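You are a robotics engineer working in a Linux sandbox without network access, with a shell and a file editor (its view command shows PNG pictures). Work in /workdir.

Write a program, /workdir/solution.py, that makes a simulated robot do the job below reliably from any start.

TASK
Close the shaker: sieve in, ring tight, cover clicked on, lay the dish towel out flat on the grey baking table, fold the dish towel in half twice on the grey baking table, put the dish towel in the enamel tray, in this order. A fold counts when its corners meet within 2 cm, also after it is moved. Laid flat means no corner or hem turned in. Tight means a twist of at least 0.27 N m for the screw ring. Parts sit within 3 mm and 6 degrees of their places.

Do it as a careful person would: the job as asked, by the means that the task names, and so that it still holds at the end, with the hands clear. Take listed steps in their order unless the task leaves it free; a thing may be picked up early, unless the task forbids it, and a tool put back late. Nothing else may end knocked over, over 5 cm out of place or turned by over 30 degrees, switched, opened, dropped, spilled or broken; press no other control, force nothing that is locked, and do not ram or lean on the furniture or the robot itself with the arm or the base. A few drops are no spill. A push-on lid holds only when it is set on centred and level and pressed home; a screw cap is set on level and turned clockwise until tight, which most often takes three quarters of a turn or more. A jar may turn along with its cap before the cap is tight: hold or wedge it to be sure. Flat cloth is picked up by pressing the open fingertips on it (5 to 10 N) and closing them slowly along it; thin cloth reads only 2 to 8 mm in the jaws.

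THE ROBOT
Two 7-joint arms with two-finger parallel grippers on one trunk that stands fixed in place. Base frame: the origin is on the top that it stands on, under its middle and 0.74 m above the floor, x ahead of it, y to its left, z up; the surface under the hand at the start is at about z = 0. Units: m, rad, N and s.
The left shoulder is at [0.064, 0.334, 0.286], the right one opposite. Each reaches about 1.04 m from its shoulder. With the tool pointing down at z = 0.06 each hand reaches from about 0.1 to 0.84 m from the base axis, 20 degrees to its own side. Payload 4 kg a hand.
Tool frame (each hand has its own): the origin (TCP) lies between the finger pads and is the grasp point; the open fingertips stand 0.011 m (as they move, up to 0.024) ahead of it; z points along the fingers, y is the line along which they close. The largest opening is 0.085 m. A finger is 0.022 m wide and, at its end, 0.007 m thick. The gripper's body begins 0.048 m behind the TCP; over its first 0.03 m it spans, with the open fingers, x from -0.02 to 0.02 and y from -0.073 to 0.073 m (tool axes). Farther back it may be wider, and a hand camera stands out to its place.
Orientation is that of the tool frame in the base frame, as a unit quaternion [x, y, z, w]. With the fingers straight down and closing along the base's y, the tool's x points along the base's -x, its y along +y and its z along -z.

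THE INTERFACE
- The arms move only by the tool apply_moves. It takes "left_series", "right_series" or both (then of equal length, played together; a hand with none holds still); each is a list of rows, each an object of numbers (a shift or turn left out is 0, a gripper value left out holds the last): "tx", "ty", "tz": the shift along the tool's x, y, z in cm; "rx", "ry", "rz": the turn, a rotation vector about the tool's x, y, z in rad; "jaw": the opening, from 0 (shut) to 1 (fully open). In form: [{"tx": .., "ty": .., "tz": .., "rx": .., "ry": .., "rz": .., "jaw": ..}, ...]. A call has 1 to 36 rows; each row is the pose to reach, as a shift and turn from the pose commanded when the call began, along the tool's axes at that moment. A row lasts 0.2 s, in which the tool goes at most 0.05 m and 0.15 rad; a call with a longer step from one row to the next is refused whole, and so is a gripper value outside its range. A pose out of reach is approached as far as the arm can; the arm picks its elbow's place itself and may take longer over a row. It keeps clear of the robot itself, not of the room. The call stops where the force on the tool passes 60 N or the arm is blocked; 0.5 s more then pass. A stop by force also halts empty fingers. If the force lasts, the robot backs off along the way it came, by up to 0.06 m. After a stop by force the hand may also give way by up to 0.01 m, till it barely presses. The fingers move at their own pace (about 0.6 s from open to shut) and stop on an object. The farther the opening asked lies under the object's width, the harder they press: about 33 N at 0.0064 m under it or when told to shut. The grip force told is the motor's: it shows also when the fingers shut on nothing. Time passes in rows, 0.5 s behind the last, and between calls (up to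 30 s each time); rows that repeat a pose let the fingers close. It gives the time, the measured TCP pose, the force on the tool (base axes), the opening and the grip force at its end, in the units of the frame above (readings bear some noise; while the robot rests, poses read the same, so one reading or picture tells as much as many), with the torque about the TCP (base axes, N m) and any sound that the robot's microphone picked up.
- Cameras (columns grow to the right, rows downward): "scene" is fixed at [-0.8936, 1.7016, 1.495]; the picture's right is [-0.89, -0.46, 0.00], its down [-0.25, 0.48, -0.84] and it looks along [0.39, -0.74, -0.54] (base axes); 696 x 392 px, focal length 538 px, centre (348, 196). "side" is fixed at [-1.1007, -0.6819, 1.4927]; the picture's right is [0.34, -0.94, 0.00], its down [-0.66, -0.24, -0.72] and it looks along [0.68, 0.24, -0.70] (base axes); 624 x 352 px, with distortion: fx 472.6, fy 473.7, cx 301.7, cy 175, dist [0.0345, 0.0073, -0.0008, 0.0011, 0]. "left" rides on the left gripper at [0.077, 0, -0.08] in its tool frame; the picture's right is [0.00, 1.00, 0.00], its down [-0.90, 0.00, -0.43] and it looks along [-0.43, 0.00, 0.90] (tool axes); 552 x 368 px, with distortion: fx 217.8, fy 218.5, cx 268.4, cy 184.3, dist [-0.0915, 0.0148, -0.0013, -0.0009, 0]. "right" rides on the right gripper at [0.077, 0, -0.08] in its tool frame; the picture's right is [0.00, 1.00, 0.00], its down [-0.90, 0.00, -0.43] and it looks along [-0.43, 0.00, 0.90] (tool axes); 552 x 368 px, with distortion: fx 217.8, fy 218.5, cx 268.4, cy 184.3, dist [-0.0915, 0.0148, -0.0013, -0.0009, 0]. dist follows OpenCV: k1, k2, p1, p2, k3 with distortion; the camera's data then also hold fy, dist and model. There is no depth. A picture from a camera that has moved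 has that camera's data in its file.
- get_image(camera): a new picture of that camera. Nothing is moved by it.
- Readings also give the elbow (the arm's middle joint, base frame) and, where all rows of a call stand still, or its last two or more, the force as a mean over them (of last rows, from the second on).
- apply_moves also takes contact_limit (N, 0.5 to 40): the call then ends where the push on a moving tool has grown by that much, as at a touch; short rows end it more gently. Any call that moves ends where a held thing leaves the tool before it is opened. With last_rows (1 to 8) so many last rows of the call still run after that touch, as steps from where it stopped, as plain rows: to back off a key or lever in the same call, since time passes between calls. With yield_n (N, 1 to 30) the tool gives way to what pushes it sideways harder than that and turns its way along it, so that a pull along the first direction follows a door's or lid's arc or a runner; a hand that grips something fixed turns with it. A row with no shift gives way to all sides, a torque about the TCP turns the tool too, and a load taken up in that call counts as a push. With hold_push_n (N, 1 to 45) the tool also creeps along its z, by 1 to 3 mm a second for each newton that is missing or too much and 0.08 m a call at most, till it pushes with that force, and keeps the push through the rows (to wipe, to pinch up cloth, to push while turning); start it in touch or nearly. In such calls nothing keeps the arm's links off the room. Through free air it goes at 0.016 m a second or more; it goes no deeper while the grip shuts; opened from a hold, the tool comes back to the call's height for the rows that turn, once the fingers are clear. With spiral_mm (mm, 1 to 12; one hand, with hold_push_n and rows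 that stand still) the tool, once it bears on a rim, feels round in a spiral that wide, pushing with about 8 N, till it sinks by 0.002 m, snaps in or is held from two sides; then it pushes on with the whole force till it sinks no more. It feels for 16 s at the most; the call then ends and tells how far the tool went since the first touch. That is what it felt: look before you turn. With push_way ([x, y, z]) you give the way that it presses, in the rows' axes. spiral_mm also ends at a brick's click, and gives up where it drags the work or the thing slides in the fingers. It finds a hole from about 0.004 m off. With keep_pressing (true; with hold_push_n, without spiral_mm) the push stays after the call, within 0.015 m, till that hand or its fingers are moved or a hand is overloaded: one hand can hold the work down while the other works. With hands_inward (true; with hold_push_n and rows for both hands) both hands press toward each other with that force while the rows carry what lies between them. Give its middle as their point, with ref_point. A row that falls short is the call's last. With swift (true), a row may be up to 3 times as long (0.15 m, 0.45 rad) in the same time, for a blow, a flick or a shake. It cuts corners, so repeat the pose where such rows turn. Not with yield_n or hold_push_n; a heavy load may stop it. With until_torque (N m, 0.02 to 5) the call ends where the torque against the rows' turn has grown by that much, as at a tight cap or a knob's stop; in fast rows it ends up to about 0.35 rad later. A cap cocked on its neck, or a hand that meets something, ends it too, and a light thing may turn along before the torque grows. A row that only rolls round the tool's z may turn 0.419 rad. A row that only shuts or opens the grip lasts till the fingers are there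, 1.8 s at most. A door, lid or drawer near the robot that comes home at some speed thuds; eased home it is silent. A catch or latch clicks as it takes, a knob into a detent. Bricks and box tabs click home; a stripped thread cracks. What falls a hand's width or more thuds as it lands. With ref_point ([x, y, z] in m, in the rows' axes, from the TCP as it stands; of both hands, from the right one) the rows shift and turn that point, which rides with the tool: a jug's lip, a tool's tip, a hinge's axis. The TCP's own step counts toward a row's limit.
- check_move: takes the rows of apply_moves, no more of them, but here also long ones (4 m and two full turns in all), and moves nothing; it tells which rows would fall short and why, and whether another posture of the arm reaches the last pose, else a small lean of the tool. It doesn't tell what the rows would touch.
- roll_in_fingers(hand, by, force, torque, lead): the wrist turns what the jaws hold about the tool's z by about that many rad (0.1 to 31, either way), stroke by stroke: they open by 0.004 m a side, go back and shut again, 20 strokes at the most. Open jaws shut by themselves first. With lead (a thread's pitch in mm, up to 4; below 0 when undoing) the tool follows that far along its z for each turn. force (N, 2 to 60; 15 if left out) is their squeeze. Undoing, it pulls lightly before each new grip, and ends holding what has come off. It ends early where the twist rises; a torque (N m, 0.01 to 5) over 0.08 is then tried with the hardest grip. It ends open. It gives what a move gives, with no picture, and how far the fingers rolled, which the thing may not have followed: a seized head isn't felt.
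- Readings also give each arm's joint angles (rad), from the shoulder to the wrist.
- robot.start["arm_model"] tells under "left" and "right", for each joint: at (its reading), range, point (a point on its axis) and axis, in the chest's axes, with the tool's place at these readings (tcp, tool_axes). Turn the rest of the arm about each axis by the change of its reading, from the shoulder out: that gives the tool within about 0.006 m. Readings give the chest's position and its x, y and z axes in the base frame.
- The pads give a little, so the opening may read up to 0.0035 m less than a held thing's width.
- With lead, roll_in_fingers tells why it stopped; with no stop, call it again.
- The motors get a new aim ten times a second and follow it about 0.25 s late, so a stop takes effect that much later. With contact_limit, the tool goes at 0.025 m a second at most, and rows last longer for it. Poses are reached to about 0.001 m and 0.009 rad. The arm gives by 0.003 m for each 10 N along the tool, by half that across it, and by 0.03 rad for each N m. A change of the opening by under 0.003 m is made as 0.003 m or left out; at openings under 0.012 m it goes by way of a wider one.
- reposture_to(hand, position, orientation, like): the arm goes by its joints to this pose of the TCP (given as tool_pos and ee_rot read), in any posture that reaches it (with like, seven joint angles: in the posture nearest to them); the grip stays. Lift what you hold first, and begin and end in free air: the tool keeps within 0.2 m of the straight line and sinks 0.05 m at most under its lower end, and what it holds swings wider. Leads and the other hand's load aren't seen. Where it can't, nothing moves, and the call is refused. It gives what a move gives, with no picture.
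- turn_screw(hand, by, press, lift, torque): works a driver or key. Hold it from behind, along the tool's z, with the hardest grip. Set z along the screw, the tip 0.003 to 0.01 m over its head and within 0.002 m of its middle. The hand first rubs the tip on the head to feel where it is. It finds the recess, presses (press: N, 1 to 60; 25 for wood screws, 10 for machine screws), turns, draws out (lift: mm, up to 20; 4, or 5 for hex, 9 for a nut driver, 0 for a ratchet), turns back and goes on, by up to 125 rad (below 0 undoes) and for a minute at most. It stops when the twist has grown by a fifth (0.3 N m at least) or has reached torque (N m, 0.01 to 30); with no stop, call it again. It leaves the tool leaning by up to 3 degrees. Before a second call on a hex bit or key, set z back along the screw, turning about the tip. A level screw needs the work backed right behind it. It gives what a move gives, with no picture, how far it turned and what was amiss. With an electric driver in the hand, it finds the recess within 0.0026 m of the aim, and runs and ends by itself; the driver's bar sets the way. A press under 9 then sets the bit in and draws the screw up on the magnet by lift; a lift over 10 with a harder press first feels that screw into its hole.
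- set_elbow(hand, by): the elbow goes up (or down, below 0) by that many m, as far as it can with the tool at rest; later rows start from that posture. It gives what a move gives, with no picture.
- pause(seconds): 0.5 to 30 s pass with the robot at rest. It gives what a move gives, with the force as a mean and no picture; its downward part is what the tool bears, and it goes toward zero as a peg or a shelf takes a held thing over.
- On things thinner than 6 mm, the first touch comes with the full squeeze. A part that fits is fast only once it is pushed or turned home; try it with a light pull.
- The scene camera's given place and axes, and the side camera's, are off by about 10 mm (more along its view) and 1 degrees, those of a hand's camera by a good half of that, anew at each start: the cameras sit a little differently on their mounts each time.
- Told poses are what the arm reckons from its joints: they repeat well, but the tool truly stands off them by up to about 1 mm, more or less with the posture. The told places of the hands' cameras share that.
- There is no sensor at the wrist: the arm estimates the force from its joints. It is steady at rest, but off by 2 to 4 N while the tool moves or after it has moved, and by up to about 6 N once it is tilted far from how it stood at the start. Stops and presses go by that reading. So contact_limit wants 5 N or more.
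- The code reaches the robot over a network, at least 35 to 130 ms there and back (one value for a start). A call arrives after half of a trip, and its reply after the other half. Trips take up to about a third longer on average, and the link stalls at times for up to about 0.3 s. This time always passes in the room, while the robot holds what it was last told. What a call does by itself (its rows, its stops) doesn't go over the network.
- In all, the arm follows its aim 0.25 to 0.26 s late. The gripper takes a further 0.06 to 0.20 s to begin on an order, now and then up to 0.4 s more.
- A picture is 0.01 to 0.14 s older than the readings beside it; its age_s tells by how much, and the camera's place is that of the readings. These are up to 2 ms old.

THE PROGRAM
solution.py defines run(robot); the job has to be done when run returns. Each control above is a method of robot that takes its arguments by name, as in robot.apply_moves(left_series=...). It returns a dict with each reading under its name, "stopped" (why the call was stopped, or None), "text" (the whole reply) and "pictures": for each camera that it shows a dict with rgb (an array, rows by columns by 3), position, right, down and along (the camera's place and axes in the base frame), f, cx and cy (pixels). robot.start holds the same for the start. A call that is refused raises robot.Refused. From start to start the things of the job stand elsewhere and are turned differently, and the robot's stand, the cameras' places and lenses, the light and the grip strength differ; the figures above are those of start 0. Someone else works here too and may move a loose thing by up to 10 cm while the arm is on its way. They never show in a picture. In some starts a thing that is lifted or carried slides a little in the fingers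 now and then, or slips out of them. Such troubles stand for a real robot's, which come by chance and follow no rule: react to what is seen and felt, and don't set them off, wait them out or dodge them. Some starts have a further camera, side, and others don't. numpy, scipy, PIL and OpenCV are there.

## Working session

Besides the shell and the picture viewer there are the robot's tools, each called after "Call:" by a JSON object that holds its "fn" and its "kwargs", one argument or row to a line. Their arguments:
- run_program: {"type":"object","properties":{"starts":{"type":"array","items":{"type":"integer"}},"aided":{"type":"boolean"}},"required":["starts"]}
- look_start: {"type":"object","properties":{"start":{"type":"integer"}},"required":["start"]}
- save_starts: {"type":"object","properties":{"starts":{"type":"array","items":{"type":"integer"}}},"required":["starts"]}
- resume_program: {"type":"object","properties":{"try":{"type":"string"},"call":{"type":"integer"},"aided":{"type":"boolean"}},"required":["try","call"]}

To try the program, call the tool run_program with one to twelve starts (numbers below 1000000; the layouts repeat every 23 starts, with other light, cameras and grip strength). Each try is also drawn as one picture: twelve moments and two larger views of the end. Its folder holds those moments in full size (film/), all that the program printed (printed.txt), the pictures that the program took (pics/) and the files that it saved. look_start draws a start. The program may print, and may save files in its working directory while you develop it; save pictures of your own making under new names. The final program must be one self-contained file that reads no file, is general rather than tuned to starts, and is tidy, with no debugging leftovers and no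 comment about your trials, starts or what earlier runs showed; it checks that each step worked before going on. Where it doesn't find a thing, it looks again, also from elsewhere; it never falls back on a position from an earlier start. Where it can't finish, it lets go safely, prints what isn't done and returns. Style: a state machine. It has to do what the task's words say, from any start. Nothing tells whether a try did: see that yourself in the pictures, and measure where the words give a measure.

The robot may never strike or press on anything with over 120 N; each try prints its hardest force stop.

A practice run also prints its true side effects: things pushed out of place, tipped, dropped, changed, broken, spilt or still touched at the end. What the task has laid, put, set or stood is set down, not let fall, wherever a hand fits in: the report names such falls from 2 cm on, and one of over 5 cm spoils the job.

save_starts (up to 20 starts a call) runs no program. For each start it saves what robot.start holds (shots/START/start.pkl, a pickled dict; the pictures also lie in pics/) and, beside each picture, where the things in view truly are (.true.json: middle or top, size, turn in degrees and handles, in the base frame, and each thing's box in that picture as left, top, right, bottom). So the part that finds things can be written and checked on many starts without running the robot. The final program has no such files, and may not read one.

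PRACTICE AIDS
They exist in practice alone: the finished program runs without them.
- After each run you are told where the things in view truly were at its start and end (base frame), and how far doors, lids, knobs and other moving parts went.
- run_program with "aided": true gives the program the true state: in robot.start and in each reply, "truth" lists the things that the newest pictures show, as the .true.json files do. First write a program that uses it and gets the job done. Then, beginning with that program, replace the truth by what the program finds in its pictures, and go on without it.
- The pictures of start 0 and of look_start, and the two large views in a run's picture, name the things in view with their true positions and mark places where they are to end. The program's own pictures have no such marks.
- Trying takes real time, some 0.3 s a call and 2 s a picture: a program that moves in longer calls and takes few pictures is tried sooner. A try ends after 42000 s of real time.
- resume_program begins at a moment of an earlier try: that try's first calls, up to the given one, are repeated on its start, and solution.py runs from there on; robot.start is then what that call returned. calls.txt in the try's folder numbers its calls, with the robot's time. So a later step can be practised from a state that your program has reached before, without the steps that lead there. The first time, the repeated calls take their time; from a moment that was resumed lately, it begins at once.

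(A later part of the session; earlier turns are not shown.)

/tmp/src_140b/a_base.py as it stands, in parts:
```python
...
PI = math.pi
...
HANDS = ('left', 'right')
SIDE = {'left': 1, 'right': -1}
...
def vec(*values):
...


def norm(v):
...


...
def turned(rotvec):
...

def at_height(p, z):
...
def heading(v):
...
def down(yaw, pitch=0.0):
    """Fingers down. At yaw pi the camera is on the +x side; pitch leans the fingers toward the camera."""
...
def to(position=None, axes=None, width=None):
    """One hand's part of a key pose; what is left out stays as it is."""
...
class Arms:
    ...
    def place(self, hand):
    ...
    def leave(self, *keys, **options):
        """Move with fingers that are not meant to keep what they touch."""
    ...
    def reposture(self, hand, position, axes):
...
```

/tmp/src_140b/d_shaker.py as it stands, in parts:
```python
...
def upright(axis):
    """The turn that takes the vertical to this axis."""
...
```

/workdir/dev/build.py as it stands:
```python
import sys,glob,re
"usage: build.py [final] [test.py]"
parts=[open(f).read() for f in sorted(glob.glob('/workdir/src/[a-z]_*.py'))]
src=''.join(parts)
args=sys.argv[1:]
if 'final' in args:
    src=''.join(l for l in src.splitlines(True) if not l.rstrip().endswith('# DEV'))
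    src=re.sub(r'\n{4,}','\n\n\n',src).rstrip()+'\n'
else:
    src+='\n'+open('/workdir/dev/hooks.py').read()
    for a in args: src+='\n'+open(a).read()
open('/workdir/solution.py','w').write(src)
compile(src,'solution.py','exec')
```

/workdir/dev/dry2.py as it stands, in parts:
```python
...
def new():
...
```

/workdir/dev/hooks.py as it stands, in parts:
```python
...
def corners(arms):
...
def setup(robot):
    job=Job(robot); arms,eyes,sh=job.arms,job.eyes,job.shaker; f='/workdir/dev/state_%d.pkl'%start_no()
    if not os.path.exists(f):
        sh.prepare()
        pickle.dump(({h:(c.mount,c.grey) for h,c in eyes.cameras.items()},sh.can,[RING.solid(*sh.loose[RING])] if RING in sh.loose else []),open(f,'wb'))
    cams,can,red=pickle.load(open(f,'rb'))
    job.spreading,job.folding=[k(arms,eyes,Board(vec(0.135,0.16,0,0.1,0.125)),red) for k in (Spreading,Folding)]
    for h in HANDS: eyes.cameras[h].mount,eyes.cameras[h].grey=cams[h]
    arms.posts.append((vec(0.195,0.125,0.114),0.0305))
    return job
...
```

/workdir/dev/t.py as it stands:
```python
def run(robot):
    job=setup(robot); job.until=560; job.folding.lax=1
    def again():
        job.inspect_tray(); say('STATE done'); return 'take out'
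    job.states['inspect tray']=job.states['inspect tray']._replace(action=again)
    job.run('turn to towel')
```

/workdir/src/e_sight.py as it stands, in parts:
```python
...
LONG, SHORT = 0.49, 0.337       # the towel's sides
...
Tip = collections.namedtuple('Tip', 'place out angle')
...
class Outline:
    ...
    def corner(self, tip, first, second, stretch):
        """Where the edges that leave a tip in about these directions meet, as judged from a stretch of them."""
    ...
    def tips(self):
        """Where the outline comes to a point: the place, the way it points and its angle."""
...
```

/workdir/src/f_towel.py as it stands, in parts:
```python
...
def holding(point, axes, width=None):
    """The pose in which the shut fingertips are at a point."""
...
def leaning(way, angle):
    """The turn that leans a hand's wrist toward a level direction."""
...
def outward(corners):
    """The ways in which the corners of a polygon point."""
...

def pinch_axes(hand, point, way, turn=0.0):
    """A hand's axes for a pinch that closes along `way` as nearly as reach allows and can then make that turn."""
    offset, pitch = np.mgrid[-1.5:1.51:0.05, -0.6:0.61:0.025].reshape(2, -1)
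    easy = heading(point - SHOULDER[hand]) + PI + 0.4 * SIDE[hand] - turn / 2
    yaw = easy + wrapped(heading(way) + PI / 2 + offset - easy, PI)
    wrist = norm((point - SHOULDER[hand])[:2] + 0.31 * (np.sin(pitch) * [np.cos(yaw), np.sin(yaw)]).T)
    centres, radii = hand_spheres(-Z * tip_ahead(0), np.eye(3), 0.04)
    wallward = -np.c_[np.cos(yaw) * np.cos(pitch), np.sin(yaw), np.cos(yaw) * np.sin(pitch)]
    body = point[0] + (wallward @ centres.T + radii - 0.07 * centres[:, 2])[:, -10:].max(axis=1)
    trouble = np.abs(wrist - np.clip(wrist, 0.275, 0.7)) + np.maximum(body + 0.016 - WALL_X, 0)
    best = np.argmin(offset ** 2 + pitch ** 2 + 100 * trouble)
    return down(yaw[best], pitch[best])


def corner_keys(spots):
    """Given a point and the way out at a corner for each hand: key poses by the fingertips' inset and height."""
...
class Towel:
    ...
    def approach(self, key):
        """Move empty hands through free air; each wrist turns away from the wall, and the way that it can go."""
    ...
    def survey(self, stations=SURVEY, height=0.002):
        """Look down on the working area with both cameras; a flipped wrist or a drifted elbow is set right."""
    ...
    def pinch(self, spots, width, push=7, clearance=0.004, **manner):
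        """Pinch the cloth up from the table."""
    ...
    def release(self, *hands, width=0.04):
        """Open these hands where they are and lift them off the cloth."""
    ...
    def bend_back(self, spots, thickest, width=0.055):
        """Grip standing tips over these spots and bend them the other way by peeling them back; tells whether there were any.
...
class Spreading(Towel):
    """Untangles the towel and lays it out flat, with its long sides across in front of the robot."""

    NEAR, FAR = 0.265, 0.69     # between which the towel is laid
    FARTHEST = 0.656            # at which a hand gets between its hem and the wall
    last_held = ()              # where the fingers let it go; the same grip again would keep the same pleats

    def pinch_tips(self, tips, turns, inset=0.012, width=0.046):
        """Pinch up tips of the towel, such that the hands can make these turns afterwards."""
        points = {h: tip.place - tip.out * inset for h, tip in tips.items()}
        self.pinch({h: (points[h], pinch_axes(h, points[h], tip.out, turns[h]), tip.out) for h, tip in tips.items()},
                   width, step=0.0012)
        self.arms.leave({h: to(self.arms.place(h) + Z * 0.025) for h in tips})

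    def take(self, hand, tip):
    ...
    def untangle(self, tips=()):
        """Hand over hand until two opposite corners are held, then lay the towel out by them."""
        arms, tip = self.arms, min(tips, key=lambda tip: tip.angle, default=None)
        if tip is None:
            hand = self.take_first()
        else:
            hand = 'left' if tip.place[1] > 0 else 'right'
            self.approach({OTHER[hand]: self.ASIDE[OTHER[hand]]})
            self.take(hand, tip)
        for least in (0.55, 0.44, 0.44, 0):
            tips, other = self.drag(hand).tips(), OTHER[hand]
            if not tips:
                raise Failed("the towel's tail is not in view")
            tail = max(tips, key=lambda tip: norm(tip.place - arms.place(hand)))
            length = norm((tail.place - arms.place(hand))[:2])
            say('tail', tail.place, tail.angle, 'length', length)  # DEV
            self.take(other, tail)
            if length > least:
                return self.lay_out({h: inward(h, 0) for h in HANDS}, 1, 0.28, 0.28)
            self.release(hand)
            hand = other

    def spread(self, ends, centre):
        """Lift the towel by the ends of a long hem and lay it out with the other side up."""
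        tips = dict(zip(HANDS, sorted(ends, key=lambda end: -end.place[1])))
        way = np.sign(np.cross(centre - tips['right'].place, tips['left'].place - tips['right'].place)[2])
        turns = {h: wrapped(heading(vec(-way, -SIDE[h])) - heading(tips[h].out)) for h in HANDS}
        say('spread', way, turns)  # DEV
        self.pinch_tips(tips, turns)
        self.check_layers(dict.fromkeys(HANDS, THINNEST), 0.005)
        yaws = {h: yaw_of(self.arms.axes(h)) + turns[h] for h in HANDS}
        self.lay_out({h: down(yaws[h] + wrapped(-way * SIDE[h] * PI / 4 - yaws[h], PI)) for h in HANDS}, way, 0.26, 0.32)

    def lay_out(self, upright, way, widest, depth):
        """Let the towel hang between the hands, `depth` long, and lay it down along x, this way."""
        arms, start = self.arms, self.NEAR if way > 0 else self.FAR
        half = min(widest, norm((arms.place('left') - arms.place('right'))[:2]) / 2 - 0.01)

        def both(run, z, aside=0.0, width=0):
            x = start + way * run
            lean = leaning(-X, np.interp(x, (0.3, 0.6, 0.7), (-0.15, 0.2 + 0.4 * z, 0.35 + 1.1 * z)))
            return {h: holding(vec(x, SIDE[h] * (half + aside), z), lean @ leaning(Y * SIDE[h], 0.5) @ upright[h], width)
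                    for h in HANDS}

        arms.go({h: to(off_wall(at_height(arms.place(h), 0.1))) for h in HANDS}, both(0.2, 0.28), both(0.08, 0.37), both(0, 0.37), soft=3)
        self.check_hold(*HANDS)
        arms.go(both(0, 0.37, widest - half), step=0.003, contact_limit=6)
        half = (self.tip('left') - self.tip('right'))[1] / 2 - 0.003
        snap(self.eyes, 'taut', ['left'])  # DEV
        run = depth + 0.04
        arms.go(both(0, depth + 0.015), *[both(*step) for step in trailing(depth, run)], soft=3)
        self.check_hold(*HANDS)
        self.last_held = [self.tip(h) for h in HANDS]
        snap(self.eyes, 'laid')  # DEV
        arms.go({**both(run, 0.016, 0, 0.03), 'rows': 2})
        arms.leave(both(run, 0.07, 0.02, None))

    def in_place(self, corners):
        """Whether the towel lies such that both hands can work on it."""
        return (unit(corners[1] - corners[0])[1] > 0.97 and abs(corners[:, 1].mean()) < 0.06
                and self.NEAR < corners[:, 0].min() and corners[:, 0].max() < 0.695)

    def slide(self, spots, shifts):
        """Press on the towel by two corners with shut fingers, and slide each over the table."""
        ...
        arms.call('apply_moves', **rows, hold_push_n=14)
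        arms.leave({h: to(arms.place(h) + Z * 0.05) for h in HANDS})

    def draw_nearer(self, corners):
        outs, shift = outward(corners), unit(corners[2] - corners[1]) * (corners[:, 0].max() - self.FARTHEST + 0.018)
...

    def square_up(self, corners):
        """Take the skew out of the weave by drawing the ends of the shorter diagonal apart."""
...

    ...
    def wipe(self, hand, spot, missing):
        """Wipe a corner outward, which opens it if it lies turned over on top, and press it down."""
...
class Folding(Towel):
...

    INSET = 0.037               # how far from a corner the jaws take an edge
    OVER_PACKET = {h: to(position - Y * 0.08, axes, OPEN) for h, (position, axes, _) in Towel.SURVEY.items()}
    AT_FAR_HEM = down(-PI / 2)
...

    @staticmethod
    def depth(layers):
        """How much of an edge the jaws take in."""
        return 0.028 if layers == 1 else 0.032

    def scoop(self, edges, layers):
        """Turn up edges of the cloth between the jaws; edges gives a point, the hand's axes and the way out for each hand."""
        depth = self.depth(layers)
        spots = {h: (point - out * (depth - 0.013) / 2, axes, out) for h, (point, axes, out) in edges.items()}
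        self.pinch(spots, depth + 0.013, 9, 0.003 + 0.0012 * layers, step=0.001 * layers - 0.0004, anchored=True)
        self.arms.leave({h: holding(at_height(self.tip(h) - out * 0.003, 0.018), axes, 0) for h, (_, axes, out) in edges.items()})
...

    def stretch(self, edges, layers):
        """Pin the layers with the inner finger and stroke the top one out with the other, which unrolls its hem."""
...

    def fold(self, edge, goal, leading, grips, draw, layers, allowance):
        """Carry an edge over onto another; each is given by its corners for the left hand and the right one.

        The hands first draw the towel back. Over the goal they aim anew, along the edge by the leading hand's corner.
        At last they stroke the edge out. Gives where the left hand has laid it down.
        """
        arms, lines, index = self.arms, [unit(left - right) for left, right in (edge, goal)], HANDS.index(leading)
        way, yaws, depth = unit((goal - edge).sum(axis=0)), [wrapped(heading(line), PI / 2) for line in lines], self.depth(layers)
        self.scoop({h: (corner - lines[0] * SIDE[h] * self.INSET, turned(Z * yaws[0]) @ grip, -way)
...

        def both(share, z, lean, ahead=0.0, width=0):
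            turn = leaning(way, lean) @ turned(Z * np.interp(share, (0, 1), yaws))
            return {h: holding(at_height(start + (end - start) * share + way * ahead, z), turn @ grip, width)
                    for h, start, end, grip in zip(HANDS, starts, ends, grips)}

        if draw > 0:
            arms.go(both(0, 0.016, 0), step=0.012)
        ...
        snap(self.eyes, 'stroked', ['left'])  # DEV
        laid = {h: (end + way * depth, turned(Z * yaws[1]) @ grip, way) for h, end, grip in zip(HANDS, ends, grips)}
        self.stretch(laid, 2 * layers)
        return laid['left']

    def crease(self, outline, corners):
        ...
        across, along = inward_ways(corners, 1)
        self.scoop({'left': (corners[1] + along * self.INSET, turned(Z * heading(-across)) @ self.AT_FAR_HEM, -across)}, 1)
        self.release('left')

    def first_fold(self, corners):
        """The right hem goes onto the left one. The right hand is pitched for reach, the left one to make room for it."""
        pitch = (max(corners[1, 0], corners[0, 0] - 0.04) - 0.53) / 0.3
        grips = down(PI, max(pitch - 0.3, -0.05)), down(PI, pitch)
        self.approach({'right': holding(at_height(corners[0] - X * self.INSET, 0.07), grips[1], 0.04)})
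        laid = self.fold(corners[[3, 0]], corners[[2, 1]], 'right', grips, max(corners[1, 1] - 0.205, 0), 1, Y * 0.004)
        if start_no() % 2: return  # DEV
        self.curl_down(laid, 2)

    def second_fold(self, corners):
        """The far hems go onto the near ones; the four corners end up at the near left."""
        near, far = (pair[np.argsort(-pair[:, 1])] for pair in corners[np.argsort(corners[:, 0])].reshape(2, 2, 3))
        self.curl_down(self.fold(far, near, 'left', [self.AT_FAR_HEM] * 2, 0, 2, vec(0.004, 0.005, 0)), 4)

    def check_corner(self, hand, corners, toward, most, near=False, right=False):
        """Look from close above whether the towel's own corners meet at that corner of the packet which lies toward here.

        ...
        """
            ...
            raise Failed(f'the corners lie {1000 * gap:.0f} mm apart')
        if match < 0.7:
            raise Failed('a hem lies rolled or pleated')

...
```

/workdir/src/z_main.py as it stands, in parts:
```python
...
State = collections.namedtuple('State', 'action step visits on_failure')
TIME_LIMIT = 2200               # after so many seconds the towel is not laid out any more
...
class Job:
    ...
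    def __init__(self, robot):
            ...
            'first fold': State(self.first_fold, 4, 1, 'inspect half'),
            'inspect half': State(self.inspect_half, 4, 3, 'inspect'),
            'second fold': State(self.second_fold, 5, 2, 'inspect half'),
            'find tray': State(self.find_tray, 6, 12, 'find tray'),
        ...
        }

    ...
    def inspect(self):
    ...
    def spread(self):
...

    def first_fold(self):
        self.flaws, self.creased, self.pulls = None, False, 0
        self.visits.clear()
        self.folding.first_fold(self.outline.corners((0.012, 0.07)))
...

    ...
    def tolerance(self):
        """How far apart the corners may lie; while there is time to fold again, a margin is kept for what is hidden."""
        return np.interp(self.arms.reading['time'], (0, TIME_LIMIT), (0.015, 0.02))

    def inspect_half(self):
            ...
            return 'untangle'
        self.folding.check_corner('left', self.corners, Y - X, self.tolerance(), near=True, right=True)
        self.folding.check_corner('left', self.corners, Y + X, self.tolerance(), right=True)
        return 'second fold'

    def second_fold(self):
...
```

```bash
cd /workdir; cp -r src /tmp/src_141; python3 - <<'E'
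import re
p='src/f_towel.py'; s=open(p).read()
def rep(a,b,n=1):
    global s
    assert s.count(a)==n,(a,s.count(a))
    s=s.replace(a,b)
# posts-aware pinch
rep("def pinch_axes(hand, point, way, turn=0.0):","def pinch_axes(hand, point, way, turn=0.0, posts=()):")
rep("""    best = np.argmin(offset ** 2""","""    camera = point[:2] - ((0.077 * np.cos(pitch) - 0.109 * np.sin(pitch)) * [np.cos(yaw), np.sin(yaw)]).T
    for top, radius in posts:
        trouble += np.maximum(radius + 0.042 - norm(camera - top[:2]), 0)
    best = np.argmin(offset ** 2""")
rep("""        self.pinch({h: (points[h], pinch_axes(h, points[h], tip.out, turns[h]), tip.out) for h, tip in tips.items()},
                   width, step=0.0012)""","""        self.pinch({h: (points[h], pinch_axes(h, points[h], tip.out, turns[h], self.arms.posts), tip.out)
                    for h, tip in tips.items()}, width, step=0.0012)""")
# lay-out shifted
rep("""    FARTHEST = 0.656            # at which a hand gets between its hem and the wall
""","""    FARTHEST = 0.656            # at which a hand gets between its hem and the wall
    OFFSET = -0.04              # of its middle, such that the right hand reaches its left hem
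""")
rep("for h in HANDS}, way, 0.26, 0.32)","for h in HANDS},\n                     way, 0.26, 0.32, self.OFFSET)")
rep("def lay_out(self, upright, way, widest, depth):","def lay_out(self, upright, way, widest, depth, offset=0.0):")
rep("""            return {h: holding(vec(x, SIDE[h] * (half + aside), z), lean @ leaning(Y * SIDE[h], 0.5) @ upright[h], width)
                    for h in HANDS}""","""            return {h: holding(vec(x, offset + SIDE[h] * (half + aside), z), lean @ leaning(Y * SIDE[h], 0.5) @ upright[h], width)
                    for h in HANDS}""")
rep("abs(corners[:, 1].mean()) < 0.06","-0.07 < corners[:, 1].mean() < 0.04")
rep("""        arms.leave({h: to(arms.place(h) + Z * 0.05) for h in HANDS})

    def draw_nearer""","""        arms.leave({h: to(arms.place(h) + Z * 0.05) for h in spots})

    def draw_nearer""")
rep("""    def square_up(self, corners):""","""    def draw_packet_nearer(self, corners):
        middle = corners[np.argsort(corners[:, 0])[:2]].mean(axis=0)
        self.slide({'left': (middle, -X)}, {'left': X * (self.FARTHEST - 0.008 - corners[:, 0].max())})

    def square_up(self, corners):""")
# depth
rep("""    INSET = 0.037               # how far from a corner the jaws take an edge
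""","""    DEPTH = 0.035               # how much of an edge the jaws take in
    INSET = 0.037               # how far from a corner they take it
""")
rep('''    @staticmethod
    def depth(layers):
        """How much of an edge the jaws take in."""
        return 0.028 if layers == 1 else 0.032

''','')
rep("""        depth = self.depth(layers)
        spots = {h: (point - out * (depth - 0.013) / 2, axes, out) for h, (point, axes, out) in edges.items()}
        self.pinch(spots, depth + 0.013,""","""        spots = {h: (point - out * (self.DEPTH - 0.013) / 2, axes, out) for h, (point, axes, out) in edges.items()}
        self.pinch(spots, self.DEPTH + 0.013,""")
rep("for line in lines], self.depth(layers)","for line in lines], self.DEPTH")
s=re.sub(r"    def curl_down\(self.*?\n\n","",s,flags=re.S,count=1)
rep("""        At last they stroke the edge out. Gives where the left hand has laid it down.
""","""        At last they stroke the edge out.
""")
rep("def fold(self, edge, goal, leading, grips, draw, layers, allowance):","def fold(self, edge, goal, leading, grips, draw, layers, allowance, splay=0.0):")
rep("""        The hands first draw the towel back. Over the goal they aim anew, along the edge by the leading hand's corner.
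        At last they stroke the edge out.
""","""        The hands first draw the towel back. On the way the wrists are splayed to keep the arms apart. Over the goal
        the hands aim anew, along the edge by the leading hand's corner. At last they stroke the edge out.
""")
rep("""        def both(share, z, lean, ahead=0.0, width=0):
            turn = leaning(way, lean) @ turned(Z * np.interp(share, (0, 1), yaws))
            return {h: holding(at_height(start + (end - start) * share + way * ahead, z), turn @ grip, width)
                    for h, start, end, grip in zip(HANDS, starts, ends, grips)}
""","""        def both(share, z, lean, ahead=0.0, width=0):
            turn, apart = turned(Z * np.interp(share, (0, 1), yaws)), splay * np.interp(share, (0, 0.15, 0.55, 0.89), (0, 1, 1, 0))
            return {h: holding(at_height(start + (end - start) * share + way * ahead, z),
                               leaning(way, lean + SIDE[h] * apart) @ turn @ grip, width)
                    for h, start, end, grip in zip(HANDS, starts, ends, grips)}
""")
rep("""        laid = {h: (end + way * depth, turned(Z * yaws[1]) @ grip, way) for h, end, grip in zip(HANDS, ends, grips)}
        self.stretch(laid, 2 * layers)
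        return laid['left']
""","""        self.stretch({h: (end + way * depth, turned(Z * yaws[1]) @ grip, way) for h, end, grip in zip(HANDS, ends, grips)}, 2 * layers)
""")
rep("""        self.scoop({'left': (corners[1] + along * self.INSET, turned(Z * heading(-across)) @ self.AT_FAR_HEM, -across)}, 1)
        self.release('left')
""","""        edge = {'left': (corners[1] + along * self.INSET, turned(Z * heading(-across)) @ self.AT_FAR_HEM, -across)}
        self.scoop(edge, 1)
        self.release('left')
        _, far, near, _ = self.survey().corners((0.012, 0.07))
        if norm(far - near) < SHORT - 0.013:    # the ridge has stayed shut as a pleat
            self.stretch(edge, 1)
""")
a=s.index("    def first_fold(self"); b=s.index("    def check_corner")
s=s[:a]+'''    def first_fold(self, corners):
        """The right hem goes onto the left one. The arms cross closely, so they begin in their plain postures."""
        for hand in HANDS:
            self.arms.reposture(hand, *self.SURVEY[hand][:2])
        grips = down(PI), down(PI, (max(corners[1, 0], corners[0, 0] - 0.02) - 0.53) / 0.32)
        self.approach({'right': holding(at_height(corners[0] - X * self.INSET, 0.07), grips[1], 0.048)})
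        self.fold(corners[[3, 0]], corners[[2, 1]], 'right', grips, max(corners[1, 1] - 0.215, 0), 1, Y * 0.004, 0.2)

    def second_fold(self, corners):
        """The far hems go onto the near ones; the four corners end up at the near left."""
        near, far = (pair[np.argsort(-pair[:, 1])] for pair in corners[np.argsort(corners[:, 0])].reshape(2, 2, 3))
        self.fold(far, near, 'left', [self.AT_FAR_HEM] * 2, 0, 2, vec(0.004, 0.005, 0))

'''+s[b:]
rep("        if match < 0.7:\n","        if match < 0.79 - 18 * (most - 0.015):\n")
open(p,'w').write(s)

p='src/z_main.py'; s=open(p).read()
rep("""            'inspect half': State(self.inspect_half, 4, 3, 'inspect'),
""","""            'inspect half': State(self.inspect_half, 4, 6, 'inspect'),
            'draw half nearer': State(self.draw_half_nearer, 5, 2, 'inspect half'),
""")
rep("        self.flaws, self.creased, self.pulls = None, False, 0\n","        self.flaws, self.pulls = None, 0\n")
rep("return np.interp(self.arms.reading['time'], (0, TIME_LIMIT), (0.015, 0.02))","return np.interp(self.arms.reading['time'] - TIME_LIMIT, (-1600, -400), (0.015, 0.02))")
rep("""        self.folding.check_corner('left', self.corners, Y - X, self.tolerance(), near=True, right=True)
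        self.folding.check_corner('left', self.corners, Y + X, self.tolerance(), right=True)
        return 'second fold'
""","""        if self.corners[:, 0].max() > Spreading.FARTHEST + 0.008 and self.visits['draw half nearer'] < 2:
            return 'draw half nearer'
        most = max(self.tolerance(), 0.017)
        self.folding.check_corner('left', self.corners, Y - X, most, near=True, right=True)
        self.folding.check_corner('left', self.corners, Y + X, most, right=True)
        return 'second fold'

    def draw_half_nearer(self):
        self.spreading.draw_packet_nearer(self.corners)
        return 'inspect half'
""")
open(p,'w').write(s)
E
sed -i 's/Board(vec(0.135,0.16,0,0.1,0.125))/Board(vec(0.135,0.16,0,0.122,0.1))/g' dev/hooks.py
python3 dev/build.py dev/t.py; python3 dev/lint.py | tail; cd /tmp/dry; python3 /workdir/dev/dry3.py 2>&1 | tail -30 | cut -c1-200; cat /workdir/dev/dry3.py
```

```text
CALL 2208 cv2.line(im, (int(q[1]), int(q[0])), (int(r[1]), int(r[0])), (255, 255, 255) if tip.angle < 1.9 else (0, 0, 0)
unused: ['lowest', 'peek', 'restore']
inspect corners [0.6768962  0.6664163  0.32355753 0.34226391]
Traceback (most recent call last):
  File "/workdir/dev/dry3.py", line 6, in <module>
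    print(job.first_fold(),job.folding.pale,[job.folding.tip(h).round(3) for h in HANDS])
          ~~~~~~~~~~~~~~^^
  File "/workdir/solution.py", line 2111, in first_fold
    self.folding.first_fold(self.outline.corners((0.012, 0.07)))
    ~~~~~~~~~~~~~~~~~~~~~~~^^^^^^^^^^^^^^^^^^^^^^^^^^^^^^^^^^^^^
  File "/workdir/solution.py", line 1861, in first_fold
    self.arms.reposture(hand, *self.SURVEY[hand][:2])
    ~~~~~~~~~~~~~~~~~~~^^^^^^^^^^^^^^^^^^^^^^^^^^^^^^
  File "/workdir/solution.py", line 269, in reposture
    self.call('reposture_to', hand=hand, position=position.tolist(),
    ~~~~~~~~~^^^^^^^^^^^^^^^^^^^^^^^^^^^^^^^^^^^^^^^^^^^^^^^^^^^^^^^
  File "/workdir/solution.py", line 167, in call
    reply = getattr(self.robot, control)(**arguments)
            ~~~~~~~^^^^^^^^^^^^^^^^^^^^^
AttributeError: 'Fake' object has no attribute 'reposture_to'
exec(open('/workdir/dev/dry2.py').read().split("for d,n in")[0])
for d,n in (('119_start211',108),('119_start209',209),('119_start205',104)):
    job=new(); o=outline(d,n); job.spreading.survey=lambda:o; print(job.inspect(),job.corners[:,0]); job.draw_nearer(); job.square_up()
    try: job.crease()
    except Failed as e: print(e)
    print(job.first_fold(),job.folding.pale,[job.folding.tip(h).round(3) for h in HANDS])
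for far in (0.61,0.65,0.662,0.666):
  try:
    job=new(); c=np.array([[far,-.055,0],[far-.002,0.19,0],[far-.342,0.195,0],[far-.337,-.05,0]]); job.folding.pale=np.array([True,False])
    job.spreading.approach(job.folding.OVER_PACKET)
    for t,k in ((Y-X,dict(near=True,right=True)),(Y+X,dict(right=True))):
        try: job.folding.check_corner('left',c,t,0.015,**k)
        except Failed as e: print('check',e)
    job.folding.second_fold(c); print([job.folding.tip(h).round(3) for h in HANDS])
    class T: centre=vec(0.18,-0.64,0); axes=turned(Z*0.49); HALF=Tray.HALF; beyond=Tray.beyond
    far-=0.17; job.spreading.approach(job.folding.OVER_PACKET); job.folding.put_away(np.array([[far,-.055,0],[far-.005,0.19,0],[far-.172,0.195,0],[far-.168,-.05,0]]),T()); print(job.folding.tip('right').round(3))
  except Failed as e: print(far,e)
```

```bash
cd /workdir; sed -i 's/if match < 0.79 - 18 \* (most - 0.015):/if match < np.interp(most, (0.015, 0.02), (0.79, 0.7)):/; s/max(corners\[1, 1\] - 0.215, 0)/max(corners[1, 1] - 0.21, 0)/' src/f_towel.py; sed -n 1,40p dev/dry2.py | cut -c1-220
```

```text
import sys,glob,pickle,numpy as np,os,random
exec(open('/workdir/dev/dry.py').read().split("job=Job(Fake())")[0])
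def view(f):
    p=pickle.load(open(f,'rb')); cam=Camera(); cam.mount,cam.grey=p['mount'],p['grey']; h=p['cam']; LL=p['last']
    return View(p,cam,(np.array(LL[h+'_tool_pos']),Rot.from_quat(LL[h+'_ee_rot']).as_matrix(),LL[h+'_gripper_width']))
def outline(d,n):
    return Outline(Plan([view('/workdir/runs/%s/p%03d%s.pkl'%(d,k,h)) for k,h in((n-1,'l'),(n,'r'))],Towel.MIDDLE,(0.25,0.38),[RING.solid(vec(0.196,0.125,0.087),Z)]))
def new():
    job=Job(Fake()); job.spreading,job.folding=[k(job.arms,job.eyes,Board(vec(0.135,0.16,0,0.1,0.125)),[]) for k in (Spreading,Folding)]; return job
random.choice=lambda l:l[-1]
for d,n in (('118_start400',254),('118_start405',292),('118_start408',290),('118_start411',320)):
    job=new(); o=outline(d,n); job.spreading.survey=lambda:o; print(job.inspect(),job.first_fold(),job.folding.pale)
for n in (434,452,470,488,506):
    job=new(); o=outline('118_start409',n); job.spreading.survey=lambda:o; x=0.64 if n in(434,470,506) else 0.34
    job.spreading.last_held=[vec(x,.23,.013),vec(x,-.23,.013)]; print(job.inspect(),[t.place[:2] for t in job.hem],job.spread(),job.spreading.last_held)
```

```bash
cd /workdir; sed -n 1,30p dev/dry.py | cut -c1-240
```

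```text
import sys,glob,pickle,numpy as np,os,random
os.makedirs('/tmp/dry',exist_ok=True); os.chdir('/tmp/dry'); sys.path.insert(0,'/workdir')
import solution as S
from solution import *
class Fake:
    class Refused(Exception): pass
    def __init__(s):
        s.start=pickle.load(open('/workdir/shots/0/start.pkl','rb')); s.r={k:v for k,v in s.start.items() if k not in('pictures',)}; s.r['text']=''; s.r['stopped']=None
        for h in HANDS: s.r[h+'_tool_pos']=Towel.SURVEY[h][0].tolist(); s.r[h+'_ee_rot']=Rot.from_matrix(Towel.SURVEY[h][1]).as_quat().tolist()
    def apply_moves(s,**k):
        s.r=dict(s.r)
        for h in HANDS:
            rows=k.get(h+'_series')
            if rows:
                R=Rot.from_quat(s.r[h+'_ee_rot']); w=rows[-1]
                s.r[h+'_tool_pos']=(np.array(s.r[h+'_tool_pos'])+R.apply([w['tx'],w['ty'],w['tz']])/100).tolist(); s.r[h+'_ee_rot']=(R*Rot.from_rotvec([w['rx'],w['ry'],w['rz']])).as_quat().tolist()
                for w in rows:
                    if 'jaw' in w: s.r[h+'_gripper_width']=max(w['jaw']*OPEN,random.choice([0.0012,0.0017,0.002,0.0035,0.0035]))
        s.r['time']+=1; return s.r
    def get_image(s,camera): return {'pictures':{camera:pickle.load(open('/workdir/runs/110_start211/p002l.pkl','rb'))},'text':''}
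S.keep=lambda *a,**k:None
job=Job(Fake()); job.spreading,job.folding=[k(job.arms,job.eyes,Board(vec(0.135,0.16,0,0.1,0.125)),[]) for k in (Spreading,Folding)]
job.corners=np.array([[.67,-.245,0],[.67,.245,0],[.333,.245,0],[.333,-.245,0]])
class O:
    def bluntness(s,c): return np.random.rand(4)*0.035
    def middle(s,a,b): return (a+b)/2
    def face(s,c): return random.choice([-1,1])
job.outline=O()
real=S.cloth_near
def fake(view,corner,out,solids):
```

```bash
cd /workdir; python3 - <<'E'
p='dev/dry.py'; s=open(p).read()
s=s.replace("    def get_image(s,camera)","""    def reposture_to(s,hand,position,orientation,like):
        s.r=dict(s.r); s.r[hand+'_tool_pos']=position; s.r[hand+'_ee_rot']=orientation; return s.r
    def get_image(s,camera)""")
open(p,'w').write(s)
p='dev/dry3.py'; s=open(p).read()
s=s.replace("job.spreading.survey=lambda:o; print(job.inspect(),job.corners","job.spreading.survey=job.folding.survey=lambda:o; print(job.inspect(),job.corners")
s+='''
job=new(); job.corners=np.array([[.335,-.03,0],[.672,-.03,0],[.672,.21,0],[.335,.21,0]]); print(job.draw_half_nearer(),job.folding.tip('left').round(3))
for x,y in ((0.3,0.205),(0.29,0.19),(0.285,0.17),(0.31,0.22),(0.275,0.2)):
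  for way in (1,-1):
    job=new(); job.arms.posts.append((vec(0.195,0.125,0.114),0.0305))
    c=np.array([[x+.337,y-.49,0],[x+.337,y,0],[x,y,0],[x,y-.49,0]]); tips=[Tip(a,b,PI/2) for a,b in zip(c,outward(c))]
    random.choice=lambda l:0.0035
    try: job.spreading.spread(tips[2:] if way>0 else tips[:2],c.mean(axis=0)); print(x,y,way,np.round(job.spreading.last_held,3).tolist())
    except Failed as e: print(x,y,way,e)
    try:
        key=corner_keys({'left':(c[2],outward(c)[2])}); job.spreading.approach(key(0.125,0.04,width=0.06)); job.arms.leave(key(0.008,0.04,width=0.06)); job.spreading.bend_back({'left':(c[2],outward(c)[2])},{'left':1}); job.spreading.wipe('left',(c[2],outward(c)[2]),0.03)
    except Failed as e: print('smooth',e)
'''
open(p,'w').write(s)
E
python3 dev/build.py dev/t.py; cd /tmp/dry; python3 /workdir/dev/dry3.py 2>&1 | tail -40 | cut -c1-200
```

```text
inspect corners [0.6768962  0.6664163  0.32355753 0.34226391]
inspect half [False False] [array([0.38 , 0.211, 0.052]), array([0.667, 0.202, 0.058])]
inspect corners [0.68563334 0.68025444 0.34400001 0.34480649]
the left hand would come too near something
inspect half [False False] [array([0.373, 0.21 , 0.052]), array([0.658, 0.202, 0.059])]
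inspect corners [0.67497085 0.66112373 0.31897461 0.33714478]
inspect half [False False] [array([0.383, 0.213, 0.052]), array([0.667, 0.202, 0.058])]
check the corners lie 104 mm apart
[array([0.372, 0.187, 0.055]), array([0.374, 0.016, 0.055])]
[ 0.128 -0.731  0.076]
check the corners lie 22 mm apart
check the corners lie 67 mm apart
[array([0.372, 0.216, 0.055]), array([0.37 , 0.045, 0.055])]
[ 0.128 -0.731  0.076]
check the corners lie 25 mm apart
check the corners lie 46 mm apart
[array([0.371, 0.218, 0.055]), array([0.37 , 0.047, 0.055])]
[ 0.128 -0.731  0.076]
check the corners lie 26 mm apart
check the corners lie 38 mm apart
[array([0.371, 0.218, 0.055]), array([0.37 , 0.047, 0.055])]
[ 0.128 -0.731  0.076]
inspect half [0.361 0.09  0.053]
0.3 0.205 1 [[0.625, 0.217, 0.013], [0.625, -0.297, 0.013]]
0.3 0.205 -1 [[0.33, 0.217, 0.013], [0.33, -0.297, 0.013]]
0.29 0.19 1 [[0.625, 0.217, 0.013], [0.625, -0.297, 0.013]]
0.29 0.19 -1 [[0.33, 0.217, 0.013], [0.33, -0.297, 0.013]]
0.285 0.17 1 [[0.625, 0.217, 0.013], [0.625, -0.297, 0.013]]
0.285 0.17 -1 [[0.33, 0.217, 0.013], [0.33, -0.297, 0.013]]
0.31 0.22 1 [[0.625, 0.217, 0.013], [0.625, -0.297, 0.013]]
0.31 0.22 -1 [[0.33, 0.217, 0.013], [0.33, -0.297, 0.013]]
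0.275 0.2 1 [[0.625, 0.217, 0.013], [0.625, -0.297, 0.013]]
0.275 0.2 -1 [[0.33, 0.217, 0.013], [0.33, -0.297, 0.013]]
```

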